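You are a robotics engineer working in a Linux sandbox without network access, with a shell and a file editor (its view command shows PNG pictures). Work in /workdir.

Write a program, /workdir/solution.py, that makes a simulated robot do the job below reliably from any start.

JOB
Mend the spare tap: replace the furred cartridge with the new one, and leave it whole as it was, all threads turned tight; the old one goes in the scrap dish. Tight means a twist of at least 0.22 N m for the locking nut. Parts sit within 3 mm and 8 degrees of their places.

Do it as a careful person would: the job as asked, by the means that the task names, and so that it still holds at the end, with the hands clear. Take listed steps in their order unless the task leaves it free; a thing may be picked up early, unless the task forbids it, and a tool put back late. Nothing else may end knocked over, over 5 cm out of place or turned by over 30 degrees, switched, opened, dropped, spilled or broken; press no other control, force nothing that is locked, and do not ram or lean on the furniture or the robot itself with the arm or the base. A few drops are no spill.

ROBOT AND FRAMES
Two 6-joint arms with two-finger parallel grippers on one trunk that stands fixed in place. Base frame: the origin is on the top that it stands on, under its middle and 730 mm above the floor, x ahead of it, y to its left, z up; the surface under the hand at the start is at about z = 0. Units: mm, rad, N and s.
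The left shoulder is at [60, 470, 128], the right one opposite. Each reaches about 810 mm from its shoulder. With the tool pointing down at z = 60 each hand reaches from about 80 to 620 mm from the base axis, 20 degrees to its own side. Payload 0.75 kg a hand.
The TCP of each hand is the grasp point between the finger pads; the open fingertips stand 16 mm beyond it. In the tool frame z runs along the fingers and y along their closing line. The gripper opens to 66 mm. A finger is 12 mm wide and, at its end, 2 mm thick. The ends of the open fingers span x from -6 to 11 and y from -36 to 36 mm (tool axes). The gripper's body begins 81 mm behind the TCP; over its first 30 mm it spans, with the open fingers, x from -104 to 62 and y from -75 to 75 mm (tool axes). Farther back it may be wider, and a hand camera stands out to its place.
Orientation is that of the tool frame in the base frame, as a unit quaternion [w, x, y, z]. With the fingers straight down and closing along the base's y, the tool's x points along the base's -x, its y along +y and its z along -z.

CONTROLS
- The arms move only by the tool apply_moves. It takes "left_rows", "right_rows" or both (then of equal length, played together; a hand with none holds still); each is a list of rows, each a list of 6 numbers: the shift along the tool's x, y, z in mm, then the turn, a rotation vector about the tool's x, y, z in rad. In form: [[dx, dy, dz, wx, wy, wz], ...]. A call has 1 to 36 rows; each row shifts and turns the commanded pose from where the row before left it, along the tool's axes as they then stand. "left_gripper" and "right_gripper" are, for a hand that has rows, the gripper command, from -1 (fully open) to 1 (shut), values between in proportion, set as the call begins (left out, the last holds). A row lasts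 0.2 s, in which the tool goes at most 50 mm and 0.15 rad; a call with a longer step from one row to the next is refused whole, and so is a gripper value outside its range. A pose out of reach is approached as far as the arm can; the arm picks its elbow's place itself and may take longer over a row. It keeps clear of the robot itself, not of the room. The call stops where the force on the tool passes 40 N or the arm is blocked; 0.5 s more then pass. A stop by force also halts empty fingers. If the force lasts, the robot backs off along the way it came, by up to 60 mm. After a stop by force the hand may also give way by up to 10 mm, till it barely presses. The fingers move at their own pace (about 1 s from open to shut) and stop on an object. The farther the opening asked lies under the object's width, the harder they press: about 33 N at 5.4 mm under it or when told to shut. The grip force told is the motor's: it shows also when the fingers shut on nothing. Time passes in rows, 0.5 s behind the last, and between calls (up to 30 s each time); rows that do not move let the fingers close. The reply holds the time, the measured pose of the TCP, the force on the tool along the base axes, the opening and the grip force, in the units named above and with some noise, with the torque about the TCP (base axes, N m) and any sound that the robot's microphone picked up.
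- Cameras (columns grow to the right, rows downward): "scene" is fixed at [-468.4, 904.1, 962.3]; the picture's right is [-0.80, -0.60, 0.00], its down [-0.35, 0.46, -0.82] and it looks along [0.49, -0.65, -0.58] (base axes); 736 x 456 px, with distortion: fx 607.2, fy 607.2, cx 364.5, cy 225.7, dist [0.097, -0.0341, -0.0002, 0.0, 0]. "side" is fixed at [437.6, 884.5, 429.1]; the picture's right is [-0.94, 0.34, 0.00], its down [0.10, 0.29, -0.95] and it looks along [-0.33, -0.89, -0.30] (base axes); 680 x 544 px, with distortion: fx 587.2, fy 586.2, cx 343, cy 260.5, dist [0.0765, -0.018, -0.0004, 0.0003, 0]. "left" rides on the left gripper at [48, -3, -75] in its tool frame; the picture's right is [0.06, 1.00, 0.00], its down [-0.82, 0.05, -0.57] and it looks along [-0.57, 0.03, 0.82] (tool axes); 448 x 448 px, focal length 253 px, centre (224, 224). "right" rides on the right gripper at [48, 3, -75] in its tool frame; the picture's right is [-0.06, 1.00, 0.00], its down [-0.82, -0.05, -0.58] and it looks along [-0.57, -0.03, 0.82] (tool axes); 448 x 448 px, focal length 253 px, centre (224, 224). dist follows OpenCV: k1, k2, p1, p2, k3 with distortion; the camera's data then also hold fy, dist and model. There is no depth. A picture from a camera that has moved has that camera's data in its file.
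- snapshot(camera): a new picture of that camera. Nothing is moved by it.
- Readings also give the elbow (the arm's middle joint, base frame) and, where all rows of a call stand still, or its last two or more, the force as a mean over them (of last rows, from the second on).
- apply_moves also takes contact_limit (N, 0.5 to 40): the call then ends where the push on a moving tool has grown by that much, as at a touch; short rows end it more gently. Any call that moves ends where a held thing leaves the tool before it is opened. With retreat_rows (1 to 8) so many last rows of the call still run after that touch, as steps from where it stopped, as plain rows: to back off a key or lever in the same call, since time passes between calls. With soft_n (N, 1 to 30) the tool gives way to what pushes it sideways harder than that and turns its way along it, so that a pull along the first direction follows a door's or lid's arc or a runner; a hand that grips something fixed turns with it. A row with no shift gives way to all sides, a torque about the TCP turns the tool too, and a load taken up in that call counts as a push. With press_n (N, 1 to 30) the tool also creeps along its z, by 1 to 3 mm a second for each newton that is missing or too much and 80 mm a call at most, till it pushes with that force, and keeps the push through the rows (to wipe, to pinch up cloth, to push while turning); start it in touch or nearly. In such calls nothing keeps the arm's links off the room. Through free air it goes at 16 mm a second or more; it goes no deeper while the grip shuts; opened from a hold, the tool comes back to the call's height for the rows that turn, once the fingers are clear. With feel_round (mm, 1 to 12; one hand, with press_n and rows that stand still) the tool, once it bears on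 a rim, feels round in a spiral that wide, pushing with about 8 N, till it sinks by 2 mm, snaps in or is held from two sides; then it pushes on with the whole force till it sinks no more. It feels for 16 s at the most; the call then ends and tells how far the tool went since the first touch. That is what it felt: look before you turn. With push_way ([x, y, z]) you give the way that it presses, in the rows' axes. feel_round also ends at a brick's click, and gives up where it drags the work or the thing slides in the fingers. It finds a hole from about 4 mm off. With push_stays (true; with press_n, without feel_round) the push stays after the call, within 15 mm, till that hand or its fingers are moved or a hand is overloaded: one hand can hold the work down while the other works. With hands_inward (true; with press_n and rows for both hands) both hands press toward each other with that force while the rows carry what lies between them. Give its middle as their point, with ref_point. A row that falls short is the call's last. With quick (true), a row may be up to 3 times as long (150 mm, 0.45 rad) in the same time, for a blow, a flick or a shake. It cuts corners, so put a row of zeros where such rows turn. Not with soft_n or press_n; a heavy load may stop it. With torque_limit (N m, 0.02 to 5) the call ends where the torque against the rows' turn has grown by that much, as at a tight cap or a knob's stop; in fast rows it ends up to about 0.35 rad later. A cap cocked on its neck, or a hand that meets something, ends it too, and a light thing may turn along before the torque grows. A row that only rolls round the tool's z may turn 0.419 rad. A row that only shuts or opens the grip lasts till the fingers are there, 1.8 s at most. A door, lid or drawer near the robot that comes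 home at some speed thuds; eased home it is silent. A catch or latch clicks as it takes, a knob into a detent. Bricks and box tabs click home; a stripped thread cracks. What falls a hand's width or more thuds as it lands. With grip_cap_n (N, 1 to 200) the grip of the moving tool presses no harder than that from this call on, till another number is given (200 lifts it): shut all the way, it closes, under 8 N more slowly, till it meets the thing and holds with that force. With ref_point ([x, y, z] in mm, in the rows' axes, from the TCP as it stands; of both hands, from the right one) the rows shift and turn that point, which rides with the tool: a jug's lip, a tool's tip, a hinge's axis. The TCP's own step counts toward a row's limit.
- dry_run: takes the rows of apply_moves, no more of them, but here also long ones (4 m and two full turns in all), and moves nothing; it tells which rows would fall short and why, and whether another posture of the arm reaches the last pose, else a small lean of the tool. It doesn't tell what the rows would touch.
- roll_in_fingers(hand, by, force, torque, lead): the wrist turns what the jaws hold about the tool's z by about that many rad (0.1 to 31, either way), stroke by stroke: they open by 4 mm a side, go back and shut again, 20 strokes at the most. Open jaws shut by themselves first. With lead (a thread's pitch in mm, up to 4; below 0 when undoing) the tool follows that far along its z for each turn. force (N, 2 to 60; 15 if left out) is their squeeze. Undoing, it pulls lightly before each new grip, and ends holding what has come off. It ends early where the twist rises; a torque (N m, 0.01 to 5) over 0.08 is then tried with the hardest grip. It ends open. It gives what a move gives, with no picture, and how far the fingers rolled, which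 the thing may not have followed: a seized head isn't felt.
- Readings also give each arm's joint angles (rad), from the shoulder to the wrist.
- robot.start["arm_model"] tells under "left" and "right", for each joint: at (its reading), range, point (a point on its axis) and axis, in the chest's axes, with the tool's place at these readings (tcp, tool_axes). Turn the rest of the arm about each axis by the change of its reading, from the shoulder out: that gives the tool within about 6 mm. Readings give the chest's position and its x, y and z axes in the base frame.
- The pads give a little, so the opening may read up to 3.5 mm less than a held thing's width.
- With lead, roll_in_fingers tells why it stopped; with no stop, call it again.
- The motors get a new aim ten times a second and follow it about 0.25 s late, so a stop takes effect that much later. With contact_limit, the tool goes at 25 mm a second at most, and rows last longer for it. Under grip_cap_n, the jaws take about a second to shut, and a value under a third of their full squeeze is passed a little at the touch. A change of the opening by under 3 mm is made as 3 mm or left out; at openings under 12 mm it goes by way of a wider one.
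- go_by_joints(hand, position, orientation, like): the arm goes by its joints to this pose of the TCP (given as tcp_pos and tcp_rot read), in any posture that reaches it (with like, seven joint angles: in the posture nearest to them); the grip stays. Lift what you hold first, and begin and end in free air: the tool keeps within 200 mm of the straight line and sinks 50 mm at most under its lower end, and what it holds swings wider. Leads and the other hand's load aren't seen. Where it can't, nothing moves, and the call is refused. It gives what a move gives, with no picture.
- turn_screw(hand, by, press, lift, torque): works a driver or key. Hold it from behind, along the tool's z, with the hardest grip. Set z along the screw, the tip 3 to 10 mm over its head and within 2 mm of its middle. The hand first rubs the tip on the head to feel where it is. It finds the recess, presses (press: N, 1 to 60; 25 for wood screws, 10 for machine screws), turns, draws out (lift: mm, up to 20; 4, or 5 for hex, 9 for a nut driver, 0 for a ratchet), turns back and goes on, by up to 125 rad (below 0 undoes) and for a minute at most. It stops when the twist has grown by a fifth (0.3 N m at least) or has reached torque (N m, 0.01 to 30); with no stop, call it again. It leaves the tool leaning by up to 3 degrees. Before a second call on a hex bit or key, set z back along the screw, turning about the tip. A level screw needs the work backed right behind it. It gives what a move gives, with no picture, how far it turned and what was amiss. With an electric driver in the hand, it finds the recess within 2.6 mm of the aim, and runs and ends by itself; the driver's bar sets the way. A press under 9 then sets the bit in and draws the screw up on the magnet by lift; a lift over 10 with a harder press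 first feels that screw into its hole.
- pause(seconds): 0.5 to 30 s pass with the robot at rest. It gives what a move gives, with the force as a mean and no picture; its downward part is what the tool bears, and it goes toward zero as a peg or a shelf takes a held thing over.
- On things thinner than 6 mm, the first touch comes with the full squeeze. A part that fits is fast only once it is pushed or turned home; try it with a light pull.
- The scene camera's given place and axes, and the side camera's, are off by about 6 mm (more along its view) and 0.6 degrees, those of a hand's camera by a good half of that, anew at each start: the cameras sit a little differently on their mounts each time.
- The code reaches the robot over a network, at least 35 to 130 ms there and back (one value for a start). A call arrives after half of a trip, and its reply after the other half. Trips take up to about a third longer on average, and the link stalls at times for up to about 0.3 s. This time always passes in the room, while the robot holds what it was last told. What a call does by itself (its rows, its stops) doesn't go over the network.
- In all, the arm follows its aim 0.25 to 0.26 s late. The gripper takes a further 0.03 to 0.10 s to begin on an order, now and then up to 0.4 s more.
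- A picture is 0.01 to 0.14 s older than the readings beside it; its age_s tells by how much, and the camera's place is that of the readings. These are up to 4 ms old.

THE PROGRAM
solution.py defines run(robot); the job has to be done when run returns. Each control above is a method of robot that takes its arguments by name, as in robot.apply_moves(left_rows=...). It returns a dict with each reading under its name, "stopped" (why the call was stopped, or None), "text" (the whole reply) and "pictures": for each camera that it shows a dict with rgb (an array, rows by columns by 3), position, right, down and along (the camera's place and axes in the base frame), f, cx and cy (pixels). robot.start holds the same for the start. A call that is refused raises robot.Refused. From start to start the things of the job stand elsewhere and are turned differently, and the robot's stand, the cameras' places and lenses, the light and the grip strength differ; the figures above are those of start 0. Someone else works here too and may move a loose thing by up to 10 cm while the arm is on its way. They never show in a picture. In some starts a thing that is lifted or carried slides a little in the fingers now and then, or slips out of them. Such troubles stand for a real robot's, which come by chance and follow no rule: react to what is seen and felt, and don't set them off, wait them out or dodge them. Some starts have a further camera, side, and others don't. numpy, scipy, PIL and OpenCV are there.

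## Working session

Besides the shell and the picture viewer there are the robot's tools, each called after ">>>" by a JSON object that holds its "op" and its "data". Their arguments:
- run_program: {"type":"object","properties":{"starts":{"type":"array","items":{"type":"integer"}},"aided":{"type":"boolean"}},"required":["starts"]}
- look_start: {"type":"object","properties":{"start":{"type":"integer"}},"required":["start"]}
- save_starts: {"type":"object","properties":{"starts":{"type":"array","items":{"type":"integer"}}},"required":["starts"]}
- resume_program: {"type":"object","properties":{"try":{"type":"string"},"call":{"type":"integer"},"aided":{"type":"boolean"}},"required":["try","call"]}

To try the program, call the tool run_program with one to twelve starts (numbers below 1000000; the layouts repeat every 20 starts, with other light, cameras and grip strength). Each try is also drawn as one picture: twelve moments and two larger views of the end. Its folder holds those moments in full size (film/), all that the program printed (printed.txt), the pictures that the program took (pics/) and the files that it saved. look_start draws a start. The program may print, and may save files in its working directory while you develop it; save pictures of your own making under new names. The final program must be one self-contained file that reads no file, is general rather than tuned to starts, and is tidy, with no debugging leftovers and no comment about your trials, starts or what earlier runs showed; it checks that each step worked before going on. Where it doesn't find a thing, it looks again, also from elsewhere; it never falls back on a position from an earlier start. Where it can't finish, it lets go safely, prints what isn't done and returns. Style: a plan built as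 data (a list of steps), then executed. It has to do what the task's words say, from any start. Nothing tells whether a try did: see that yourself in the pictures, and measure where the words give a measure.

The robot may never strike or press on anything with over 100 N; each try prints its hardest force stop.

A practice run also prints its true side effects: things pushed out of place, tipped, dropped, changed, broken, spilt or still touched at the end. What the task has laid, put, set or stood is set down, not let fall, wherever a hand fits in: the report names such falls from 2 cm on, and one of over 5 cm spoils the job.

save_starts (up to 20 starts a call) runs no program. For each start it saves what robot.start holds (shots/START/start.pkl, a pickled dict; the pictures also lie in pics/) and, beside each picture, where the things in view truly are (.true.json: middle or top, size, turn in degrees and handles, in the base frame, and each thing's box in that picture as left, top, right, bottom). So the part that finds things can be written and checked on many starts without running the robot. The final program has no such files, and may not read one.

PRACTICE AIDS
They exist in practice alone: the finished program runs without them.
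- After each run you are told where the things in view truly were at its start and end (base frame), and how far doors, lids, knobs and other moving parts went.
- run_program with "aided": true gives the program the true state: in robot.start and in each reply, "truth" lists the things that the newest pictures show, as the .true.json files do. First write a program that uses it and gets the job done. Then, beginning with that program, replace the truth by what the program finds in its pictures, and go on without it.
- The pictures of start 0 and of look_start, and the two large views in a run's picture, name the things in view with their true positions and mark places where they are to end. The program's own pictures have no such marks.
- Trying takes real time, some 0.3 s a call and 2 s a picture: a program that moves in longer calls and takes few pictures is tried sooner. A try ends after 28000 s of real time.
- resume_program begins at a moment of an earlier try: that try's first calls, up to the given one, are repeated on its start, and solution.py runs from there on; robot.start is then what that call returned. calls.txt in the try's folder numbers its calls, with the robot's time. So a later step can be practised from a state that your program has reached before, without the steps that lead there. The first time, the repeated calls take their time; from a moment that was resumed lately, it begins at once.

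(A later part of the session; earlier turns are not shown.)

```bash
cd /workdir && cat src/c_survey.py src/d_parts.py
```

```text
# ---------------------------------------------------------------- the board and the tap's plate

# Boxes as (x0, x1, y0, y1, z0, z1). The tap's frame has its origin on its axis and y along its spout.
PLATE = (-60.0, 60.0, -75.0, 85.0, 15.0, 28.0)
BOARD = (-125.0, 125.0, -310.0, 310.0, 0.0, 13.5)
BOARD_TOP = 15.0
DISH = (-45.0, 45.0, -55.0, 55.0, 19.0, 37.0)
LEVER_DOTS = np.array([[-3.55, 6.0, 24.0], [3.55, 6.0, 24.0]])
LEVER_SEAT, LEVER_TOP = 161.0, 185.0
WOOD, RED = 0.1, 0.8


def sample(image, pixels, border=cv2.BORDER_REPLICATE):
    pixels = pixels.astype(np.float32)
    return cv2.remap(image, pixels[..., 0], pixels[..., 1], cv2.INTER_LINEAR, borderMode=border)


def warmth(rgb):
    """How much redder than green a colour is: wood is warm, the plate and the table are not."""
    return np.log((rgb[..., 0] + 3.0) / (rgb[..., 1] + 3.0))


def unhidden(shot):
    """Mask of the picture without the hand's own fingers."""
    p, R = shot.arm.pose_at(shot.q)
    camera, mask = shot.camera(), np.ones(shot.rgb.shape[:2], np.uint8)
    for side in (-1, 1):
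        inner = shot.gap / 2 - 1
        corners = [(x, side * (inner + dy), z) for x0, x1, width, z in ((-8, 13, 5, 18), (-22, 24, 34, -50))
                   for x in (x0, x1) for dy in (0, width)]
        cv2.fillConvexPoly(mask, cv2.convexHull(camera.project(p + np.array(corners) @ R.T).astype(np.int32)), 0)
    return mask


def visible(shot, points, mask=None):
    """Which of these points lie within the picture and clear of the fingers."""
    camera, mask = shot.camera(), unhidden(shot) if mask is None else mask
    pixels = camera.project(points)
    inside = (pixels > 3).all(-1) & (pixels < np.array(mask.shape[::-1]) - 4).all(-1)
    inside &= (points - camera.p) @ camera.R[:, 2] > 20
    column, row = np.moveaxis(np.where(inside[..., None], pixels, 0).astype(int), -1, 0)
    return inside & (mask[row, column] > 0)


def find_rectangle(shots, box, limit, polarity, yaw=None):
    """Coarse place (x, y, yaw) of a box whose warmth is over (+1) or under (-1) a limit, unlike its ground's."""
    yaws = radians(np.arange(-90, 90, 2)) if yaw is None else yaw + radians(span(30, 2))
    cell, rim = 3.0, 12.0
    xs, ys = np.arange(-60, 560, cell), np.arange(-600, 600, cell)
    grid = lattice(xs, ys, [box[5]]).reshape(len(xs), len(ys), 3)
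    evidence = np.zeros(grid.shape[:2], np.float32)
    for shot in shots:
        warm = warmth(sample(shot.rgb.astype(np.float32), shot.camera().project(grid)))
        evidence += np.clip((warm - limit) / 0.12, -1, 1) * visible(shot, grid)
    evidence = polarity * np.clip(evidence, -1, 1)
    half = np.array([box[1] - box[0], box[3] - box[2]]) / 2
    steps = span(norm(half + rim), cell)
    offsets = lattice(steps, steps).reshape(len(steps), len(steps), 2)
    best = (-np.inf, None)
    for yaw in yaws:
        beyond = (np.abs(offsets @ rot_z(yaw)[:2, :2]) - half).max(-1)
        inside, outside = (cv2.filter2D(evidence, -1, strip / strip.sum(), borderType=cv2.BORDER_CONSTANT)
                           for strip in ((beyond <= 0) & (beyond > -2 * rim), (beyond > 0) & (beyond < rim)))
        score = np.minimum(inside, -outside) + 0.1 * (inside - outside)
        i, j = np.unravel_index(score.argmax(), score.shape)
        if score[i, j] > best[0]:
            middle = rot_z(yaw) @ [(box[0] + box[1]) / 2, (box[2] + box[3]) / 2, 0]
            best = (score[i, j], np.r_[(grid[i, j] - middle)[:2], yaw])
    dbg("rectangle", best)  #D
    return best[1] if best[0] > 0.38 else None


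def outlines(tap, board, eye):
    """Ends and outward normals of the plate's and the board's outlines, as seen from `eye`."""
    starts, ends, normals = [], [], []
    for (x0, x1, y0, y1, z0, z1), place in ((PLATE, tap), (BOARD, board)):
        corners = placed(place, [(x0, y0, 0), (x1, y0, 0), (x1, y1, 0), (x0, y1, 0)])
        outward = np.array([(0, -1, 0), (1, 0, 0), (0, 1, 0), (-1, 0, 0)]) @ rot_z(place[2]).T
        level = np.where(np.sum((eye - corners) * outward, 1) > 0, z0, z1)[:, None] * UP
        starts.append(corners + level)
        ends.append(np.roll(corners, -1, 0) + level)
        normals.append(outward)
    return np.vstack(starts), np.vstack(ends), np.vstack(normals)


def find_edges(shot, tap, board, reach):
    """Rows of (outline's number, column, row) where wood ends, within `reach` pixels of the outlines."""
    camera, image, mask = shot.camera(), shot.rgb.astype(np.float32), unhidden(shot)
    spots = placed(tap, lattice(span(150, 10), span(250, 10), [BOARD_TOP]))
    warm = warmth(sample(image, camera.project(spots)[None]))[0][visible(shot, spots, mask)]
    wood = np.median(warm[warm > WOOD]) if (warm > WOOD).any() else 0.3
    across, found = np.arange(-reach - 5, reach + 5.01, 0.5), [np.zeros((0, 3))]
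    for number, (a, b, outward) in enumerate(zip(*outlines(tap, board, camera.p))):
        on_plate = number < 4
        points = a + np.arange(5, norm(b - a) - 4, 3 if on_plate else 6)[:, None] * unit(b - a)
        points = points[visible(shot, points, mask)]
        if not len(points):
            continue
        pixels = camera.project(points)
        along = unit(camera.project(points + unit(b - a)) - pixels)
        normal = np.c_[along[:, 1], -along[:, 0]]
        to_wood = camera.project(points + (outward if on_plate else -outward)) - pixels
        normal *= np.sign(np.sum(to_wood * normal, 1))[:, None]
        lines = pixels[:, None] + across[:, None] * normal[:, None]
        profile = np.mean([sample(image, lines + k * along[:, None]) for k in (-1.5, -0.5, 0.5, 1.5)], 0)
        rise = gaussian_filter1d(profile[..., 0] - profile[..., 1], 2.0, axis=1, order=1)
        smooth = gaussian_filter1d(profile, 2.0, axis=1)
        warm = warmth(smooth) - wood
        cold = (warm < -0.17) & (warm > -0.75) & (smooth[..., 1] < 245) & (sample(mask, lines) > 0)
        valid = np.roll(np.abs(warm) < 0.16, -7, 1) & np.roll(cold, 7, 1)
        valid[:, :10] = valid[:, -10:] = False
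        rows, k = np.arange(len(points)), np.where(valid, rise, 0).argmax(1)
        before, peak, after = rise[rows, k - 1], rise[rows, k], rise[rows, k + 1]
        good = valid[rows, k] & (peak > 0.6) & (peak >= before) & (peak >= after)
        shift = across[k] + 0.25 * (before - after) / np.minimum(before - 2 * peak + after, -1e-6)
        found.append(np.c_[np.full(len(points), number), pixels + shift[:, None] * normal][good])
    return np.vstack(found)


def edge_misses(camera, tap, board, edges):
    a, b, _ = outlines(tap, board, camera.p)
    lines = np.cross(a - camera.p, b - camera.p) @ camera.R
    lines = (lines / norm(lines[:, :2], axis=1, keepdims=True))[edges[:, 0].astype(int)]
    return np.sum(lines[:, :2] * (edges[:, 1:] - camera.centre), 1) + lines[:, 2] * camera.f


def find_dots(shot, near, reach):
    """Pixels of the lever's red and blue dot within `reach` mm of the point `near`, or None."""
    camera = shot.camera()
    scale = camera.f / ((near - camera.p) @ camera.R[:, 2])
    image = cv2.GaussianBlur(shot.rgb.astype(np.float32), (0, 0), 0.7)
    size = int(8 * scale) | 1
    found = []
    for own, others in ((0, [1, 2]), (2, [0, 1])):
        tint = image[..., own] - image[..., others].max(-1)
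        tint = cv2.morphologyEx(np.maximum(tint, -10), cv2.MORPH_TOPHAT, np.ones((size, size), np.uint8))
        count, labels, stats, centres = cv2.connectedComponentsWithStats((tint > 28).astype(np.uint8))
        blobs = []
        for k in range(1, count):
            area = stats[k, 4]
            if 3 < area / scale ** 2 < 45 and area > 0.5 * stats[k, 2] * stats[k, 3] \
                    and norm(centres[k] - camera.project(near)) < reach * scale:
                inside = cv2.dilate((labels == k).astype(np.uint8), np.ones((5, 5))) > 0
                weight = np.clip(tint[inside] - 0.3 * tint[inside].max(), 0, None)
                blobs.append((tint[inside].max(), weight @ np.argwhere(inside)[:, ::-1] / weight.sum()))
        found.append(blobs)
    pairs = [(min(r, b), np.array([red, blue])) for r, red in found[0] for b, blue in found[1]
             if 5.5 < norm(np.subtract(*camera.on_level([red, blue], near[2]))) < 9]
    return max(pairs, key=lambda pair: pair[0])[1] if pairs else None


class Survey:
    """Fits the arms' errors, and the places of the tap and the board, to the edges in pictures."""
    ERROR_SIGMA = np.array([0.015, 0.01, 0.01, 0.05, 0.03, 0.03] + [3.0] * 3 + [0.006] * 3 + [3.0, 3.0, 2.0])
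    FREE = np.array([30.0, 30.0, 0.1])

    def __init__(self, tap):
        self.tap, self.board = tap, np.array([-1e4, 0, 0])  # the board stays out of sight till it is found
        self.views = []

    def add(self, shot):
        """Refine the fit by a picture of the whole tap. Tells whether that picture fits well."""
        view = {"shot": shot, "dots": find_dots(shot, at_height(self.tap, LEVER_TOP), 45)}
        self.views.append(view)
        for reach in (40, 20, 8, 3):
            view["edges"] = find_edges(shot, self.tap, self.board, reach)
            self.fit(shot.arm, max(0.3, reach / 10))
        misses = np.abs(edge_misses(shot.camera(), self.tap, self.board, view["edges"]))
        dots = shot.camera().project(placed(self.tap, LEVER_DOTS + LEVER_SEAT * UP))
        dbg("survey", len(misses), (view["edges"][:, 0] < 4).sum(), "med %.2f" % np.median(misses), None if view["dots"] is None else (shot.camera().project(placed(self.tap, LEVER_DOTS + LEVER_SEAT * UP)) - view["dots"]).ravel(), "dq", np.degrees(shot.arm.errors[:6]), shot.arm.errors[6:9], np.degrees(shot.arm.errors[9:12]), shot.arm.errors[12:], "tap", self.tap * [1, 1, 57.3], self.board * [1, 1, 57.3])  #D
        if (misses < 0.6).sum() < 30 or view["dots"] is not None and np.abs(dots - view["dots"]).max() > 5:
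            self.views.pop()
            self.fit(shot.arm, 0.3)
            return False
        return True

    def add_board(self):
        """Find the board in the pictures so far, and take its edges into the fit."""
        shots = [view["shot"] for view in self.views]
        self.board = find_rectangle(shots, BOARD, WOOD / 2, 1)
        if self.board is None:
            raise Trouble("the board is not to be seen")
        for reach in (20, 8, 3):
            for view in self.views:
                view["edges"] = find_edges(view["shot"], self.tap, self.board, reach)
            self.fit(shots[0].arm, max(0.3, reach / 10))
        dbg("board", self.board * [1, 1, 57.3], self.tap * [1, 1, 57.3])  #D

    def follow(self, shot):
        """Place the tap anew by its plate's edges in one picture. Tells whether they show clearly."""
        camera, tap = shot.camera(), self.tap
        for reach in (12, 3):
            edges = find_edges(shot, tap, self.board, reach)
            edges = edges[edges[:, 0] < 4]
            tap = robust_fit(lambda x: (edge_misses(camera, x, self.board, edges), 0.1),
                             tap, self.tap, np.array([3, 3, 0.03]), reach / 8)
        clear = (np.abs(edge_misses(camera, tap, self.board, edges)) < 1).sum() >= 20
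        dbg("follow", len(edges), (np.abs(edge_misses(camera, tap, self.board, edges)) < 1).sum(), (tap - self.tap) * [1, 1, 57.3])  #D
        if clear:
            self.tap = tap
        return clear

    def fit(self, arm, scale):
        """The first arm's pictures place the tap and the board; the other arm is fitted to those."""
        views = [view for view in self.views if view["shot"].arm is arm]
        first = len(views) == len(self.views)

        def misses(x):
            found, weights = [np.zeros(0)], [np.zeros(0)]
            for view in views:
                camera = view["shot"].camera(x[:15])
                found.append(edge_misses(camera, x[15:18], x[18:], view["edges"]))
                weights.append(np.full(len(view["edges"]), 0.1))
                if view["dots"] is not None:
                    dots = camera.project(placed(x[15:18], LEVER_DOTS + LEVER_SEAT * UP))
                    found.append((dots - view["dots"]).ravel())
                    weights.append(np.full(4, 0.5))
            return np.concatenate(found), np.concatenate(weights)

        places = np.r_[self.tap, self.board]
        sigma = np.r_[self.ERROR_SIGMA, np.tile(self.FREE, 2) * (1 if first else 1e-5)]
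        x = robust_fit(misses, np.r_[arm.errors, places], np.r_[np.zeros(15), places], sigma, scale)
        arm.errors, self.tap, self.board = x[:15], x[15:18], x[18:]


# ---------------------------------------------------------------- the parts

@dataclass(eq=False)
class Part:
    """A round part. Its frame has its origin in its foot, and is the tap's frame when it is seated.

    seat: its foot's height on the tap; entry: the foot's height where it begins to fit closely;
    hold: the TCP's height over its foot; grips: the tool's orientations on it, the best first;
    rings: its round edges, as `outline` takes them; face: such a ring on a plain face, and its colour.
    It is on the "tap", on the "board", in the "dish", in the "hand" or "lost".
    """
    name: str
    radius: float
    height: float
    seat: float
    entry: float
    hold: float
    joint: str
    grips: list
    rings: list
    face: tuple
    handle: float = 0.0
    ribbed: bool = False

    def __post_init__(self):
        self.where, self.foot, self.R = "tap", self.seat * UP, np.eye(3)

    @property
    def opening(self):
        return min(2 * self.radius + 19, Arm.OPENING)

    @property
    def yaw(self):
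        return heading(self.R[:, 0])


ANY_SIDE = (0, 30, -30, 60, -60, 90, -90, 135, -135, 180)
NECK_RINGS = [(18.5, 131.5, 180), (15.5, 131.0, 180), (25.0, 120.0, 110)]
NECK_TOP = 131.0
RIB = lattice((-14.8, -18.0), (-2.3, 2.3), (13.0, 34.0))


def grips(yaws, lean=0):
    return [down(radians(yaw)) @ expm([0, -radians(lean), 0]) for yaw in yaws]


def cartridge(name, colour):
    rib_in_view = grips((30, -30, 15, -15, 0, 40, -40), lean=15) + grips((0, 15, -15, 30, -30, 40, -40))
    rings = [(3.75, 62, 180), (4.75, 60.5, 180), (4.6, 42, 90), (10.75, 41.5, 140), (11, 37.5, 100), (14.75, 37, 130),
             (15, 0, 80)]
    return Part(name, 15.0, 62.0, 111.0, 131.0, 41.0, "key", rib_in_view, rings, (13.5, 35, 110, colour))


def make_parts():
    """The parts, in the order in which they come off, and the new cartridge, which has yet to be found."""
    new = cartridge("new cartridge", "blue")
    new.ribbed, new.where, new.foot = True, "lost", None
    parts = [Part("lever", 21.0, 24.0, LEVER_SEAT, 173.0, 19.5, "push", grips((-90, 90)),
                  [(18.4, 24.5, 180), (21.3, 20.7, 180)], (13, 24.5, 180, "grey"), handle=88.0),
             Part("dome", 25.5, 42.0, 119.0, 151.0, 33.0, "push", grips((0, 90, -90, 180, 45, -45, 135, -135)),
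                  [(24.5, 37.5, 180), (12, 41.7, 180), (26.2, 33, 90), (26, 0, 70)], (18, 40, 180, "grey")),
             Part("nut", 22.5, 27.0, 123.0, 149.0, 23.5, "thread", grips(ANY_SIDE),
                  [(22.75, 26.5, 180), (11.5, 26.2, 180), (22.7, 0, 70)], (17, 26.5, 180, "brass")),
             cartridge("old cartridge", "brown"), new]
    return {part.name: part for part in parts}
```

```bash
cd /workdir && cat src/e_sight.py src/f_bench.py
```

```text
# ---------------------------------------------------------------- seeing the parts

CLEAR = 0.26


def is_colour(rgb, colour):
    red, blue = warmth(rgb), warmth(rgb[..., ::-1])
    return {"grey": (abs(red) < 0.2) & (abs(blue) < 0.25), "brass": blue < -0.7, "blue": blue - red > 0.5,
            "brown": red > 0.08}[colour]


def outline(rings, toward):
    """Points and tangents of rings (radius, height, degrees that show on each side of the heading `toward`)."""
    radius, height, angle = np.array([(r, z, a) for r, z, arc in rings for a in span(arc - 1, 18 / np.sqrt(r))]).T
    cos, sin = np.cos(radians(angle) + toward), np.sin(radians(angle) + toward)
    return np.c_[radius * cos, radius * sin, height], np.c_[-sin, cos, 0 * sin]


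class Sight:
    """Finds round parts in a picture by laying their rings on its edges."""

    def __init__(self, shot):
        self.shot, self.camera = shot, shot.camera()
        self.rgb = shot.rgb.astype(np.float32)
        gy, gx = np.gradient(cv2.GaussianBlur(np.log(self.rgb + 25), (0, 0), 0.9), axis=(0, 1))
        crest = cv2.dilate((gx * gx + gy * gy).sum(-1), np.ones((5, 5), np.uint8))
        # An edge is a vector at twice its normal's angle, of length 1 on the crest of a clear one.
        self.edges = np.dstack([(gx * gx - gy * gy).sum(-1), (2 * gx * gy).sum(-1)])
        self.edges *= (unhidden(shot) / (crest + 0.035 ** 2))[..., None]

    def match(self, points, tangents, blur=0.0):
        """How well each row of points lies on edges: about 0.1 by chance, over 0.3 on a part."""
        edges = cv2.GaussianBlur(self.edges, (0, 0), blur) if blur else self.edges
        pixels = self.camera.project(points)
        tx, ty = np.moveaxis(unit(self.camera.project(points + tangents) - pixels), -1, 0)
        a, b = np.moveaxis(sample(edges, pixels, cv2.BORDER_CONSTANT), -1, 0)
        return np.mean(a * (ty * ty - tx * tx) - b * 2 * tx * ty, -1)

    def settle(self, rings, foot, R, reach, pivot=None, axis=UP):
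        """The best fit (score, foot, orientation) of rings near a pose.

        reach: how far to seek along x, y and z, and how far to tilt about `axis` through `pivot`.
        """
        points, tangents = (rows @ R.T for rows in outline(rings, heading((self.camera.p - foot) @ R)))
        pivot = foot if pivot is None else pivot
        pixel = norm(foot + rings[0][1] * R[:, 2] - self.camera.p) / self.camera.f
        steps = (3 * pixel, 3 * pixel, 5 * pixel, radians(4))
        trials = lattice(*[span(far, step) for far, step in zip(reach, steps)])
        for blur, shrink in ((2.0, 0.5), (1.0, 0.25), (0, 0.12), (0, 0.06), (0, 0)):
            tilts = Rotation.from_rotvec(-trials[:, 3:] * axis).as_matrix()
            scores = self.match(pivot + (foot - pivot + trials[:, None, :3] + points) @ tilts, tangents @ tilts, blur)
            best = trials[np.argmax(scores - 3 * trials[:, 3] ** 2)]
            trials = best + lattice(*[span(2 * (far > 0), 1) * step * shrink for far, step in zip(reach, steps)])
        tilt = expm(best[3] * axis)
        return scores.max(), pivot + tilt @ (foot - pivot + best[:3]), tilt @ R

    def find(self, part, feet):
        """Where a part stands, at or close by one of these places; None if it is not seen there."""
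        feet = feet[visible(self.shot, feet + part.face[1] * UP) & (norm(feet - self.camera.p, axis=1) < 430)]
        if len(feet):
            toward = heading(self.camera.p - feet.mean(0))
            pixels = self.camera.project(feet[:, None] + outline([part.face[:3]], toward)[0][::5])
            feet = feet[is_colour(sample(self.rgb, pixels), part.face[3]).mean(1) > 0.4]
        if not len(feet):
            return None
        points, tangents = outline([ring for ring in part.rings if ring[2] > 120], toward)
        scores, fits = self.match(feet[:, None] + points[::2], tangents[::2], 1.2), []
        for _ in range(3):
            foot = feet[scores.argmax()]
            fits.append(self.settle(part.rings, foot, np.eye(3), (3, 3, 0, 0))[:2])
            scores[norm(feet - foot, axis=1) < 6] = -1
        score, foot = max(fits, key=lambda fit: fit[0])
        self.score, self.foot = score, foot  #D
        dbg("find", self.shot.index, part.name, round(score, 2), foot)  #D
        return foot if score > CLEAR else None

    def patch(self, points):
        """Mask of the pixels that a convex body covers."""
        mask = np.zeros(self.rgb.shape[:2], np.uint8)
        corners = cv2.convexHull(np.round(self.camera.project(points) * 16).astype(np.int32))
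        return cv2.fillConvexPoly(mask, corners, 1, shift=4) > 0

    def rib_turn(self, foot, R):
        """How far the new cartridge is turned from R, if its white rib faces the camera; else None."""
        def cylinder(radius, low, high):
            return self.patch(foot + outline([(radius, low, 180), (radius, high, 180)], 0)[0] @ R.T)

        wall = cylinder(14.5, 1, 37) & ~cylinder(12, 37, 43) & (unhidden(self.shot) > 0)
        blue = warmth(self.rgb[..., ::-1]) - warmth(self.rgb)
        white = np.clip(2 - 4 * blue / max(np.median(blue[wall]), 0.5), -1, 1)
        turns = heading((foot - self.camera.p) @ R) + radians(span(75, 1))
        ribs = [self.patch(foot + RIB @ (R @ rot_z(turn)).T) & wall for turn in turns]
        scores = gaussian_filter1d([white[rib].sum() for rib in ribs], 2.0, mode="nearest")
        best = scores.argmax()
        dbg("rib", best - 75, scores[best].round(), ribs[best].sum())  #D
        return wrap(turns[best]) if scores[best] > max(0.6 * ribs[best].sum(), 30) and abs(best - 75) < 53 else None

    def lever_pose(self, foot, R):
        """The lever's pose by its dots, if they show near the pose that is given; else None."""
        dots = find_dots(self.shot, foot + LEVER_DOTS[0, 2] * R[:, 2], 18)
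        if dots is None:
            return None
        rays = self.camera.ray(dots)
        rays /= -(rays @ R[:, 2])[:, None]
        red, blue = self.camera.p + rays * norm(LEVER_DOTS[1] - LEVER_DOTS[0]) / norm(rays[1] - rays[0])
        R = R @ rot_z(heading((blue - red) @ R))
        return red - R @ LEVER_DOTS[0], R

    def pose(self, part, foot, R, *search):
        """The pose of a part near the one that is given, sought as by `settle`; None if it is not seen."""
        if part.handle:
            pose = self.lever_pose(foot, R)
            log_pose(self, part, 1, pose)  #D
            return pose
        score, foot, R = self.settle(part.rings, foot, R, *search)
        turn = self.rib_turn(foot, R) if part.ribbed else None
        log_pose(self, part, score, (foot, R @ rot_z(turn or 0)))  #D
        return (foot, R @ rot_z(turn or 0)) if score > CLEAR else None


# ---------------------------------------------------------------- what stands where

MAST_RADIUS = 45.0


def hand_points(gap):
    """Points on the hand's outside, in the tool frame."""
    fingers = [(x * (1 + (16 - z) / 100), side * (gap / 2 + 3 + 0.42 * (16 - z)), z)
               for x in (-7, 11) for side in (-1, 1) for z in (16, 0, -20, -40, -60, -80)]
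    body = [(x, y, -81) for x in np.linspace(-104, 62, 7) for y in np.linspace(-75, 75, 7)]
    return np.array(fingers + body + [(x, y, -65) for x in (40, 75) for y in (-22, 22)], float)


def beside(points, place, box):
    """How far points lie from a box, as seen from above."""
    x, y, _ = ((points - at_height(place, 0)) @ rot_z(place[2])).T
    return np.hypot(x - np.clip(x, *box[:2]), y - np.clip(y, *box[2:4]))


def clearance(points, obstacles, above=True):
    """Least distance of points from obstacles, each a place, a box and a margin round it."""
    least = np.inf
    for place, box, margin in obstacles:
        aside = beside(points, place, box) - margin
        least = min(least, (np.maximum(aside, points[:, 2] - box[5]) if above else aside).min())
    return least


class Bench:
    """What is known of the things' places, and which hand can take a part from one to another."""

    def __init__(self, arms):
        self.arms = arms
        self.parts = make_parts()
        self.survey = self.dish = None

    def on_axis(self, z):
        return at_height(self.survey.tap, z)

    def stack(self, but=None):
        """The parts on the tap, the uppermost first."""
        return [part for part in self.parts.values() if part.where == "tap" and part is not but]

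    def tap_top(self, but=None):
        return max([NECK_TOP] + [part.foot[2] + part.height for part in self.stack(but)])

    def grounded(self, points):
        """The points, each put down on what lies under it."""
        points = np.array(points) * [1, 1, 0]
        for place, box, z in ((self.survey.board, BOARD, BOARD_TOP), (self.survey.tap, PLATE, PLATE[5]),
                              (self.dish, DISH, DISH[4])):
            points[beside(points, place, box) == 0, 2] = z
        return points

    def obstacles(self, but=None, tap=True):
        found = [((0, 0, 0), (0, 0, 0, 0, 0, 1000), MAST_RADIUS)]
        if tap:
            boxes = ((0, 0, 0, 0, 0, self.tap_top()), 27), ((0, 0, 0, 115, 0, 115), 14), (PLATE, 0)
            found += [(self.survey.tap, box, margin) for box, margin in boxes]
        if self.dish is not None:
            found.append((self.dish, DISH, 0))
        for part in self.parts.values():
            if part is not but and part.where in ("board", "dish"):
                place, top = at_height(part.foot, part.yaw), part.foot[2] + part.height
                found += [(place, (0, 0, 0, 0, 0, top), part.radius), (place, (0, 0, 0, part.handle, 0, top), 12)]
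        return found

    def travel_height(self, a, b, hang, but=None):
        """The height at which the TCP may go from a to b with something that hangs so far under it."""
        near_tap = norm(np.linspace(a[:2], b[:2], 30) - self.survey.tap[:2], axis=1).min() < 170
        return (self.tap_top(but) if near_tap else 115.0) + hang + 14

    @staticmethod
    def room(arm, p, R, obstacles, gap=Arm.OPENING):
        """How easily a hand takes a pose: 1 with room and reach to spare, 0 or less not at all."""
        return min(clearance(p + hand_points(gap) @ R.T, obstacles) / 12, arm.ease(p, R))

    def ease(self, arm, part, foot, R, where):
        """How easily the tool, turned as R, gets at a part that stands at `foot`, on the scale of `room`."""
        p = foot + part.hold * UP
        return min(self.room(arm, p, R, self.obstacles(part, tap=where != "tap"), part.opening),
                   arm.ease(foot + (part.height + 30) * UP, R),
                   arm.ease(at_height(p, self.travel_height(p, p, part.hold, part)), R, exact=False))

    def route(self, part, goal):
        """The hand, its grip on the part, and where, at which place and how turned it will leave the part.

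        Where no grip serves at both ends, the part is first put down within reach of a better one.
        """
        def first_ease(hold):
            return self.ease(hold[0], part, part.foot, part.R @ hold[1], part.where)

        holds = [(arm, grip) for grip in part.grips for arm in self.arms]
        best, route = 0, None
        for rank, hold in enumerate(holds):
            ease = first_ease(hold) - 0.005 * rank
            if ease > best + 0.05:
                last_ease, foot, yaw = self.end_pose([hold], part, goal)
                if min(ease, last_ease) > best:
                    best, route = min(ease, last_ease), (*hold, goal, foot, yaw)
        if best < 0.2 and goal != "board":
            first = max(holds + [(arm, rot_z(pi) @ grip) for arm, grip in holds], key=first_ease)
            second = max(holds, key=lambda hold: self.end_pose([hold], part, goal)[0])
            ease, foot, yaw = self.end_pose([first, second], part, "board")
            if min(ease, first_ease(first), self.end_pose([second], part, goal)[0]) > best + 0.1:
                route = (*first, "board", foot, yaw)
        if route is None:
            raise Trouble(f"the {part.name} is out of reach")
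        dbg("ease", best)  #D
        return route

    def end_pose(self, holds, part, goal):
        """The ease, place and yaw of the easiest pose in which each of these holds can leave a part at its goal."""
        yaw, obstacles = self.survey.tap[2], self.obstacles(part)
        if goal == "tap":
            ends = [(self.on_axis(part.seat), yaw)]
        elif goal == "dish":
            ends = [(at_height(self.dish, DISH[4]), part.yaw + turn) for turn in radians(ANY_SIDE)]
        else:
            spots = placed(self.survey.board, lattice(np.arange(-90, 61, 15), span(260, 10), [BOARD_TOP]))
            spots = spots[beside(spots + (part.handle + 30) * rot_z(yaw)[:, 1], self.survey.board, BOARD) == 0]
            ends = [(foot, yaw) for foot in sorted(spots, key=lambda foot: norm(foot - self.on_axis(0)))]
        best = (0, None, None)
        for foot, yaw in ends:
            body = foot + np.linspace(0, part.handle, 4)[:, None] * rot_z(yaw)[:, 1]
            ease = min((clearance(body, obstacles, above=False) - part.radius) / 35, 1) if goal == "board" else 1
            for arm, grip in holds:
                if ease > best[0] + 0.05:
                    ease = min(ease, self.ease(arm, part, foot, rot_z(yaw) @ grip, goal))
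            if ease > best[0] + 0.05:
                best = ease, foot, yaw
            if ease > 0.9:
                break
        return best
```

```bash
cd /workdir && cat src/g_job.py src/h_plan.py
```

```text
# ---------------------------------------------------------------- the job

# Places at which the tap is sought, each with the camera's heading (degrees).
OVERVIEWS = [(195, 20, 0), (140, -20, 0), (260, 20, 0), (195, -20, 60), (195, 20, -60), (195, 200, 0), (195, -200, 0)]
# Calibration views: back and to the left of the tap, height, the wrist's roll, its two leans (degrees).
SURVEY_VIEWS = [(30, 0, 270, 0, 15, 0), (0, 0, 230, 75, 0, 0), (0, 0, 230, 160, 0, 0), (40, 30, 240, 100, -15, -15),
                (0, 0, 230, -75, 0, 0), (0, 0, 230, -160, 0, 0), (40, -30, 240, -100, -15, 15)]
ALL_ROUND = (0, 120, -120, 60, -60, 180)
STROKE = radians(160)
THREAD, STROKE_LEAD = 4.7, 1.33
# Two readings have to pass these twists. They include the wrist's friction, so both lie well over 0.22 N m.
TIGHT, TIGHT_ENOUGH = 0.36, 0.31


class Job(Bench):
    def __init__(self, robot):
        super().__init__([Arm(robot, name) for name in ("left", "right")])
        self.active = None

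    # -- the steps

    def measure(self):
        """Find the tap and the board, and calibrate both arms on them."""
        for arm in self.arms:
            arm.errors = np.zeros(15)
        self.stand_clear()
        place, shot = self.find_tap()
        self.arms.sort(key=lambda arm: arm is not shot.arm)
        self.survey = Survey(place)
        self.survey.add(shot)
        for arm in self.arms:
            self.engage(arm)
            good = 0
            for view in SURVEY_VIEWS:
                arm.go(*self.survey_pose(arm, *view), within=25, pace=40)
                TAG("survey")  #D
                good += self.survey.add(arm.look())
            if good < len(SURVEY_VIEWS) - 2:
                raise Trouble("the tap is not clear in the pictures")
            if arm is self.arms[0]:
                self.survey.add_board()

    def find_dish(self):
        self.dish = self.seek("dish", self.dish, DISH, RED, 1)

    def find_part(self, name):
        """Look for a part, round where it was and then all over the board, till a close look bears it out."""
        part = self.parts[name]
        feet = self.grounded(placed(self.survey.board, lattice(span(180, 3), span(360, 3), [0])))
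        feet = np.vstack([feet, [self.on_axis(part.seat + rise) for rise in range(0, 25, 3)]])
        for shot in self.views(part.foot):
            foot = Sight(shot).find(part, feet)
            if foot is not None:
                if self.inspect(part, foot):
                    return
                feet = feet[norm(feet - foot, axis=1) > 10]
        raise Trouble(f"the {name} is not to be seen")

    def bring(self, name, goal):
        """Bring a part to the "board", the "dish" or the "tap"; one that is on the tap is fitted anew."""
        part = self.parts[name]
        if part.where == "lost":
            self.find_part(name)
        if part.where == goal != "tap":
            return
        if part.where == "tap":
            part.foot, part.R = self.on_axis(part.foot[2]), rot_z(self.survey.tap[2])
        for _ in range(3):
            arm, grip, stop, foot, yaw = self.route(part, goal)
            dbg("ROUTE", part.name, part.where, "->", stop, arm.name, np.degrees([heading(-grip[:, 0]), np.arccos(-grip[2, 2])]), foot, np.degrees(yaw))  #D
            self.pick(arm, part, grip)
            if stop == "tap":
                self.mount(arm, part)
            elif stop == "dish":
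                self.find_dish()
                self.set_down(arm, part, stop, *self.end_pose([(arm, grip)], part, stop)[1:])
            else:
                self.set_down(arm, part, stop, foot, yaw)
            if stop == goal:
                return
        raise Trouble(f"the {name} does not get there")

    def stand_clear(self):
        for arm in self.arms:
            self.rest(arm)

    def recover(self):
        """Free the hand after a failed step. What it still holds is put on the board, to be looked at anew."""
        arm = self.active
        if arm is None:
            return
        part = arm.held
        arm.bear(0)
        if part is not None:
            arm.shut()
            part.foot = at_height(arm.p, BOARD_TOP)
        if part is None or arm.gap < 5:
            arm.held = None
            arm.open_to(arm.ajar)
        try:
            self.rise(arm, pace=6)
            if arm.held is None:
                arm.open_to(Arm.OPENING)
            else:
                self.set_down(arm, part, "board", *self.end_pose([(arm, arm.grasp[1].T)], part, "board")[1:])
        finally:
            if part is not None:
                part.where = "lost"

    # -- moving about

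    @staticmethod
    def home(arm, z):
        return at_height(arm.shoulder, z) + [250, -80 * np.sign(arm.shoulder[1]), 0]

    def nearest(self, point):
        """The hand to look at a point with: the one that holds something, or else the nearer one."""
        return min(self.arms, key=lambda arm: (arm.held is None, norm(arm.shoulder - point)))

    def rest(self, arm):
        """Bring a hand up and in front of its own shoulder."""
        p = self.home(arm, 300)
        arm.go(p, down(0), 25, 40, self.way_to(arm, p, down(0)))
        self.active = None if self.active is arm else self.active

    def engage(self, arm):
        """Make this the only hand over the board."""
        if self.active not in (None, arm):
            self.rest(self.active)
        self.active = arm

    def way_to(self, arm, p, R):
        """The corners of the way up, across and down to a pose."""
        if self.survey is None or norm((p - arm.p)[:2]) < 12 and norm(logm(R @ arm.R.T)) < 0.3:
            return []
        z = self.travel_height(arm.p, p, arm.hang)
        return [(at_height(at, z), turned) for at, turned in ((arm.p, arm.R), (p, R)) if at[2] < z - 4]

    def travel(self, arm, p, R, within):
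        self.engage(arm)
        arm.go(p, R, within, via=self.way_to(arm, p, R))

    def rise(self, arm, pace):
        z = self.travel_height(arm.p, arm.p, arm.hang)
        if arm.p[2] < z:
            arm.go(at_height(arm.p, z), arm.R, 5, pace)

    # -- looking

    def survey_pose(self, arm, back, left, z, roll, pitch, lean):
        """A calibration pose, drawn back toward the shoulder as far as the arm needs."""
        outward = unit(self.on_axis(0) - at_height(arm.shoulder, 0))
        aside = np.cross(UP, outward)
        R = expm(radians(pitch) * aside + radians(lean) * outward) @ down(heading(outward) + radians(roll))
        for further in range(0, 300, 15):
            p = self.on_axis(z) - (back + further) * outward + left * aside
            if arm.ease(p, R) > 0:
                return p, R
        raise Trouble("the tap is out of reach")

    def look_at(self, arm, point, R, z):
        """A picture of a point, past whatever the hand holds, with the tool turned as R and at the height z."""
        seat, turn = arm.mount
        p = point - R @ seat
        rays = [R @ turn @ [aside, -0.4, 1] for aside in ((0,) if arm.held is None else (-0.5, 0.5))]
        places = sorted((p + ray * (z - p[2]) / ray[2] for ray in rays), key=lambda at: norm(at - arm.shoulder))
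        for share in np.arange(0, 1, 0.04):
            for p in places:
                p = p + share * (self.home(arm, z) - p)
                if self.room(arm, p, R, self.obstacles(tap=False)) > 0:
                    self.travel(arm, p, R, 6)
                    return arm.look()
        raise Trouble("there is no room to look from")

    def find_tap(self):
        """The tap's rough place and a picture of it: its lever's dots are sought, and then seen from right above."""
        def look(place, yaw):
            point = at_height(place, LEVER_TOP)
            TAG("overview")  #D
            shot = self.look_at(self.nearest(point), point, down(radians(yaw)), 330)
            dots = find_dots(shot, point, 250)
            if dots is None:
                return None, shot
            red, blue = shot.camera().on_level(dots, LEVER_TOP)
            dbg("dots", red, np.degrees(heading(blue - red)))  #D
            return np.r_[(red - rot_z(heading(blue - red)) @ LEVER_DOTS[0])[:2], heading(blue - red)], shot

        for *place, yaw in OVERVIEWS:
            first, shot = look(place, yaw)
            if first is not None:
                second, shot = look(first, yaw)
                if second is not None and norm((second - first)[:2]) < 45 and abs(wrap(second[2] - first[2])) < 0.4:
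                    return second, shot
        raise Trouble("the tap is not to be seen")

    def views(self, near):
        """Wide pictures: of the place `near`, or without one those of the survey, and then of all the board."""
        points = list(placed(self.survey.board, [(0, y, BOARD_TOP) for y in (-200, 0, 200)]))
        if near is None:
            yield from (view["shot"] for view in self.survey.views[::-1])
        else:
            points.insert(0, at_height(near, BOARD_TOP))
        for point in points:
            arm = self.nearest(point)
            for turn in radians((0, 100, -100)):
                TAG("wide")  #D
                yield self.look_at(arm, point, down(heading(point - arm.shoulder) + turn), 240)

    def seek(self, name, near, *shape):
        """The place of the plate or the dish, once a picture bears out the one before it."""
        shots = []
        for shot in self.views(near):
            shots.append(shot)
            place = find_rectangle(shots, *shape)
            if place is not None and near is not None and norm((place - near)[:2]) < 10:
                return place
            near = place
        raise Trouble(f"the {name} is not to be seen")

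    def inspect(self, part, foot):
        """Look closely, and from as many sides as its rib takes, whether a part stands there."""
        on_tap = foot[2] > NECK_TOP - 30
        p = foot + (part.height + 30) * UP
        arms = sorted(self.arms, key=lambda arm: norm(arm.shoulder - foot))
        for arm, R in ((arm, R) for lean in (15, 0) for arm in arms for R in grips(ALL_ROUND, lean)):
            R = rot_z(heading(foot - arm.shoulder)) @ R
            if self.room(arm, p, R, self.obstacles(part, tap=not on_tap)) > 0:
                self.travel(arm, p, R, 4)
                arm.open_to(Arm.OPENING)
                TAG("inspect " + part.name)  #D
                sight = Sight(arm.look())
                pose = sight.pose(part, foot, part.R, (9, 9, 6 * on_tap, 0))
                if pose is None:
                    return False
                if on_tap or not part.ribbed or sight.rib_turn(*pose) is not None:
                    part.foot, part.R = pose if on_tap else (at_height(pose[0], foot[2]), pose[1])
                    part.where = "tap" if on_tap else "dish" if beside(foot, self.dish, DISH) == 0 else "board"
                    return True
        return False

    def sight_tap(self, shot):
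        """Place the tap anew by its plate and its top. Tells whether that top is as it should be."""
        plate, sight, stack = self.survey.follow(shot), Sight(shot), self.stack()
        if stack:
            pose = sight.pose(stack[0], self.on_axis(stack[0].foot[2]), rot_z(self.survey.tap[2]), (5, 5, 0, 0))
        else:
            score, *pose = sight.settle(NECK_RINGS, self.on_axis(0), np.eye(3), (5, 5, 0, 0))
            dbg("neck", round(score, 2), pose[0])  #D
            pose = pose if score > CLEAR else None
        dbg("tap", self.survey.tap * [1, 1, 57.3], None if pose is None else pose[0] - self.on_axis(0))  #D
        if pose is not None:
            self.survey.tap = np.r_[pose[0][:2], self.survey.tap[2]]
        elif not plate:
            place = self.seek("tap", self.survey.tap, PLATE, WOOD, -1, self.survey.tap[2])
            if norm((place - self.survey.tap)[:2]) > 8:
                self.survey.tap = place
                raise Trouble("the tap is not where it was")
        return pose is not None

    def sight_part(self, part, shot):
        """Bring the place of a part that stands under the hand up to date."""
        if part.where == "tap":
            pose = (self.on_axis(0), rot_z(self.survey.tap[2])) if self.sight_tap(shot) else None
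        else:
            pose = Sight(shot).pose(part, part.foot, part.R, (9, 9, 0, 0))
        if pose is None:
            part.where = "lost"
            raise Trouble(f"the {part.name} is not where it was")
        part.foot, part.R = at_height(pose[0], part.foot[2]), pose[1]

    def hover(self, arm, part, foot, R):
        """Hold the part over a place and look how it sits between the fingers. Tells whether its rib shows."""
        self.travel(arm, *arm.holding(foot, R), 2)
        TAG("held " + part.name)  #D
        shot = arm.look()
        if arm.gap < 5:
            raise Trouble(f"the {part.name} is not in the hand")
        (p, tool), (offset, turn) = arm.pose_at(shot.q), arm.grasp
        sight = Sight(shot)
        pose = sight.pose(part, p + tool @ offset - 6 * UP, tool @ turn, (4, 4, 11, radians(9)), p, tool[:, 1])
        if pose is not None:
            arm.grasp = (pose[0] - p) @ tool, tool.T @ pose[1]
            dbg("in hand", tool @ (arm.grasp[0] - offset), np.degrees(logm(pose[1] @ (tool @ turn).T)))  #D
        return part.ribbed and pose is not None and sight.rib_turn(*pose) is not None

    # -- taking and leaving a part

    def pick(self, arm, part, grip):
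        """Look at a part, grip it, free it and lift it."""
        on_tap = part.where == "tap"
        self.engage(arm)
        arm.open_to(part.opening)
        self.travel(arm, part.foot + (part.height + 30) * UP, part.R @ grip, 1.5)
        TAG("above " + part.name)  #D
        self.sight_part(part, arm.look())
        R = part.R @ grip
        arm.go(part.foot + part.hold * UP, R, 0.8, pace=12, via=[(part.foot + (part.height + 24) * UP, R)])
        if on_tap and part.joint == "thread":
            arm.roll(self.stroke(arm, -1))
        self.grip(arm, part)
        if on_tap:
            if part.joint == "thread":
                self.unscrew(arm, part)
                R = down(heading(-arm.R[:, 0]))
            arm.go(self.on_axis(arm.p[2] + 12), R, 4, pace=3)
        arm.held, part.where = part, "hand"
        arm.grasp = -part.hold * UP @ grip, grip.T
        self.rise(arm, pace=8 if on_tap else 25)

    @staticmethod
    def grip(arm, part):
        arm.shut()
        if not -4.5 < arm.gap - 2 * part.radius < 3:
            part.where = "lost"
            raise Trouble(f"the {part.name} is not between the fingers")

    @staticmethod
    def lower(arm, foot, R):
        """Lower the held part in short steps till it is at `foot` or rests on something."""
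        p, tool = arm.holding(foot, R)
        height = max(arm.p[2] - p[2], 0)
        for z in np.linspace(height, 0, int(height / 6.5) + 2)[1:]:
            arm.step(p + z * UP, tool, pace=2, learn=False)
            dbg("lower", round(foot[2] + z), arm.p - p - z * UP, arm.force)  #D
            if arm.p[2] - p[2] - z > 6.5:
                return

    @staticmethod
    def let_go(arm, part):
        """Open the fingers and take them straight up, clear of the part."""
        arm.held = None
        arm.open_to(part.opening)
        arm.go(at_height(arm.p, part.foot[2] + part.height + 30), arm.R, 4, pace=12)

    def set_down(self, arm, part, where, foot, yaw):
        if foot is None:
            raise Trouble(f"there is no place for the {part.name} within reach")
        self.hover(arm, part, foot + 35 * UP, rot_z(yaw))
        arm.go(*arm.holding(foot + 16 * UP, rot_z(yaw)), 2, pace=15)
        self.lower(arm, foot - 2 * UP, rot_z(yaw))
        part.where, part.foot, part.R = where, foot, rot_z(yaw)
        self.let_go(arm, part)
        TAG("left " + part.name)  #D
        self.sight_part(part, arm.look())

    # -- at the tap

    def mount(self, arm, part):
        """Put the held part on the tap, make it fast, and look whether it sits right."""
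        def facing():
            if part.joint == "thread":
                return down(heading(self.on_axis(0) - arm.shoulder) + STROKE) @ arm.grasp[1]
            return rot_z(self.survey.tap[2])

        top = self.tap_top()
        p, tool = arm.holding(self.on_axis(top + 14), facing())
        TAG("tap for " + part.name)  #D
        self.sight_tap(self.look_at(arm, self.on_axis(top), tool, p[2]))
        R = facing()
        rib_shows = self.hover(arm, part, self.on_axis(top + 14), R)
        if part.ribbed and not rib_shows:
            raise Trouble(f"the rib of the {part.name} is not to be seen")
        arm.go(*arm.holding(self.on_axis(part.entry + 4), R), 0.5, pace=5, via=[arm.holding(self.on_axis(top + 8), R)])
        TAG("entry " + part.name); arm.look()  #D
        arm.heard = ""
        self.insert(arm, part, self.on_axis(part.seat + THREAD * (part.joint == "thread")), R)
        arm.held, part.where, part.foot = None, "tap", self.on_axis(part.seat)
        if part.joint == "thread":
            self.screw(arm, part)
        self.let_go(arm, part)
        if part.joint == "push":
            self.press(arm, part)
        TAG("left " + part.name)  #D
        pose = Sight(arm.look()).pose(part, self.on_axis(part.seat + 4), R, (3, 3, 9, 0))
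        dbg("sits", None if pose is None else (pose[0] - part.foot, np.degrees(logm(pose[1] @ R.T)[2]).round(1)))  #D
        if pose is None or pose[0][2] > part.seat + 3.5 or part.handle and norm(logm(pose[1] @ R.T)) > radians(5):
            part.where = "lost"
            raise Trouble(f"the {part.name} does not sit right")

    def insert(self, arm, part, foot, R):
        """Lower the held part to `foot`; where it sticks, stir it under a light push and go on."""
        for size in (0, 1.2, 2.0, 3.0, 2.0, 1.2):
            if size:
                z = arm.p[2] - 4
                ring = [arm.holding(foot + size * rot_z(angle)[:, 0], R @ rot_z(radians(3 * size) * np.sin(angle / 2)))
                        for angle in np.linspace(0, 4 * pi, 17)]
                ring = [(at_height(p, z), tool) for p, tool in ring + [arm.holding(foot, R)]]
                arm.step(*ring[-1], pace=2, via=ring[:-1], learn=False)
                dbg("STIR", size, arm.p - ring[-1][0], arm.force)  #D
            self.lower(arm, foot - 2 * UP, R)
            short = arm.p[2] - arm.holding(foot, R)[0][2]
            dbg("short", round(short, 1))  #D
            if short < 4.5:
                arm.bear(0)
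                return
        raise Trouble(f"the {part.name} does not go home")

    def press(self, arm, part):
        """Press on a part with both fingertips till it snaps home."""
        R, top = down(heading(-arm.R[:, 0])), part.seat + part.face[1] + FINGERTIPS
        arm.open_to(2 * part.face[0] - 4)
        arm.go(self.on_axis(top + 6), R, 1.2, pace=8)
        arm.step(self.on_axis(top - 1), R, pace=2, learn=False)
        for give in range(-5, -41, -5):
            if arm.heard.rfind("snap") > arm.heard.rfind("pop") or arm.force[2] > 31:
                break
            arm.bear(give)
        arm.bear(0)
        if "snap" not in arm.heard: dbg("NO SNAP")  #D
        arm.go(self.on_axis(part.seat + part.height + 30), R, 4, pace=8)
        arm.open_to(part.opening)

    @staticmethod
    def stroke(arm, end):
        """The roll that is left to the counterclockwise (+1) or clockwise (-1) end of the wrist's way."""
        return end * STROKE - arm.q[5] * np.sign(arm.chain.state(arm.q)[2][5, 2])

    def regrip(self, arm, part, end, rise):
        """Let go of the nut, roll the wrist back to one end of its way and grip it `rise` over its seat."""
        arm.open_to(part.opening)
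        arm.roll(self.stroke(arm, end))
        p, R = self.on_axis(part.seat + part.hold + np.clip(rise, 0, THREAD)), down(heading(-arm.R[:, 0]))
        if norm((arm.p - p) * [1, 1, 0.7]) > 1.3 or norm(logm(R @ arm.R.T)) > 0.015:
            arm.go(p, R, 1.0)
        self.grip(arm, part)

    def unscrew(self, arm, part):
        """Turn the nut, stroke by stroke, till a light pull lifts it."""
        arm.roll(0.5, pace=0.1)
        for stroke in range(1, 9):
            arm.roll(self.stroke(arm, 1), pace=0.3)
            dbg("stroke", arm.p, arm.gap, arm.twist)  #D
            if stroke * STROKE_LEAD > THREAD:
                p, R = self.on_axis(arm.p[2]), down(heading(-arm.R[:, 0]))
                arm.step(p + 9 * UP, R, pace=4, learn=False)
                dbg("pull", arm.p[2] - p[2], arm.force)  #D
                if arm.p[2] - p[2] > 5.5:
                    return
                arm.step(p, R, pace=4, learn=False)
            self.regrip(arm, part, -1, stroke * STROKE_LEAD)
        raise Trouble("the nut does not come off")

    def screw(self, arm, part):
        """Turn the nut down, stroke by stroke, and then in small steps till it is tight."""
        for stroke in range(1, 8):
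            arm.bear(-1.5)
            stopped = arm.roll(self.stroke(arm, -1), pace=0.25 if stroke < 3 else 0.1, torque_limit=0.15)
            dbg("stroke", arm.p, arm.gap, arm.twist, stopped, np.degrees(arm.q[5]))  #D
            arm.bear(0)
            if stopped:
                break
            self.regrip(arm, part, 1, THREAD - stroke * STROKE_LEAD)
        if not stopped or stroke < 3:
            raise Trouble("the nut does not run down its thread")
        if self.stroke(arm, -1) > -radians(25):
            self.regrip(arm, part, 0, 0)
        twists = [0]
        for _ in range(9):
            arm.roll(-radians(2.5), pace=0.03)
            twists = sorted(twists + [arm.twist])
            dbg("tighten", arm.twist, arm.p, arm.gap)  #D
            if twists[-2] > TIGHT:
                break
        arm.bear(0)
        if twists[-2] < TIGHT_ENOUGH:
            raise Trouble("the nut does not get tight")


# ---------------------------------------------------------------- the plan

PLAN = [("find the tap and calibrate the arms", Job.measure, ()),
        ("find the scrap dish", Job.find_dish, ()),
        ("find the new cartridge", Job.find_part, ("new cartridge",)),
        ("take the lever off", Job.bring, ("lever", "board")),
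        ("take the dome off", Job.bring, ("dome", "board")),
        ("unscrew the locking nut", Job.bring, ("nut", "board")),
        ("put the old cartridge in the scrap dish", Job.bring, ("old cartridge", "dish")),
        ("fit the new cartridge", Job.bring, ("new cartridge", "tap")),
        ("screw the locking nut on tight", Job.bring, ("nut", "tap")),
        ("press the dome on", Job.bring, ("dome", "tap")),
        ("press the lever on", Job.bring, ("lever", "tap")),
        ("take the hands away", Job.stand_clear, ())]
ATTEMPTS = 5


def carry_out(job, text, action, arguments, troubled=False):
    """Try a step till it works, freeing the hand after each trouble. Tells whether it did work."""
    for _ in range(ATTEMPTS):
        try:
            if troubled:
                job.recover()
            dbg("=====", text, job.arms[0].robot._n - 1)  #D
            action(job, *arguments)
            return True
        except Trouble as trouble:
            print(f"Trying to {text}: {trouble}.")
            log_trouble(job, trouble)  #D
            troubled = True
    return False


def run(robot):
    job = Job(robot)
    JOB.append(job)  #D
    for number, step in enumerate(PLAN):
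        if not carry_out(job, *step):
            carry_out(job, *PLAN[-1], troubled=True)
            print("Not done: " + "; ".join(text for text, _, _ in PLAN[number:-1]) + ".")
            return
    print("The tap is mended.")
```

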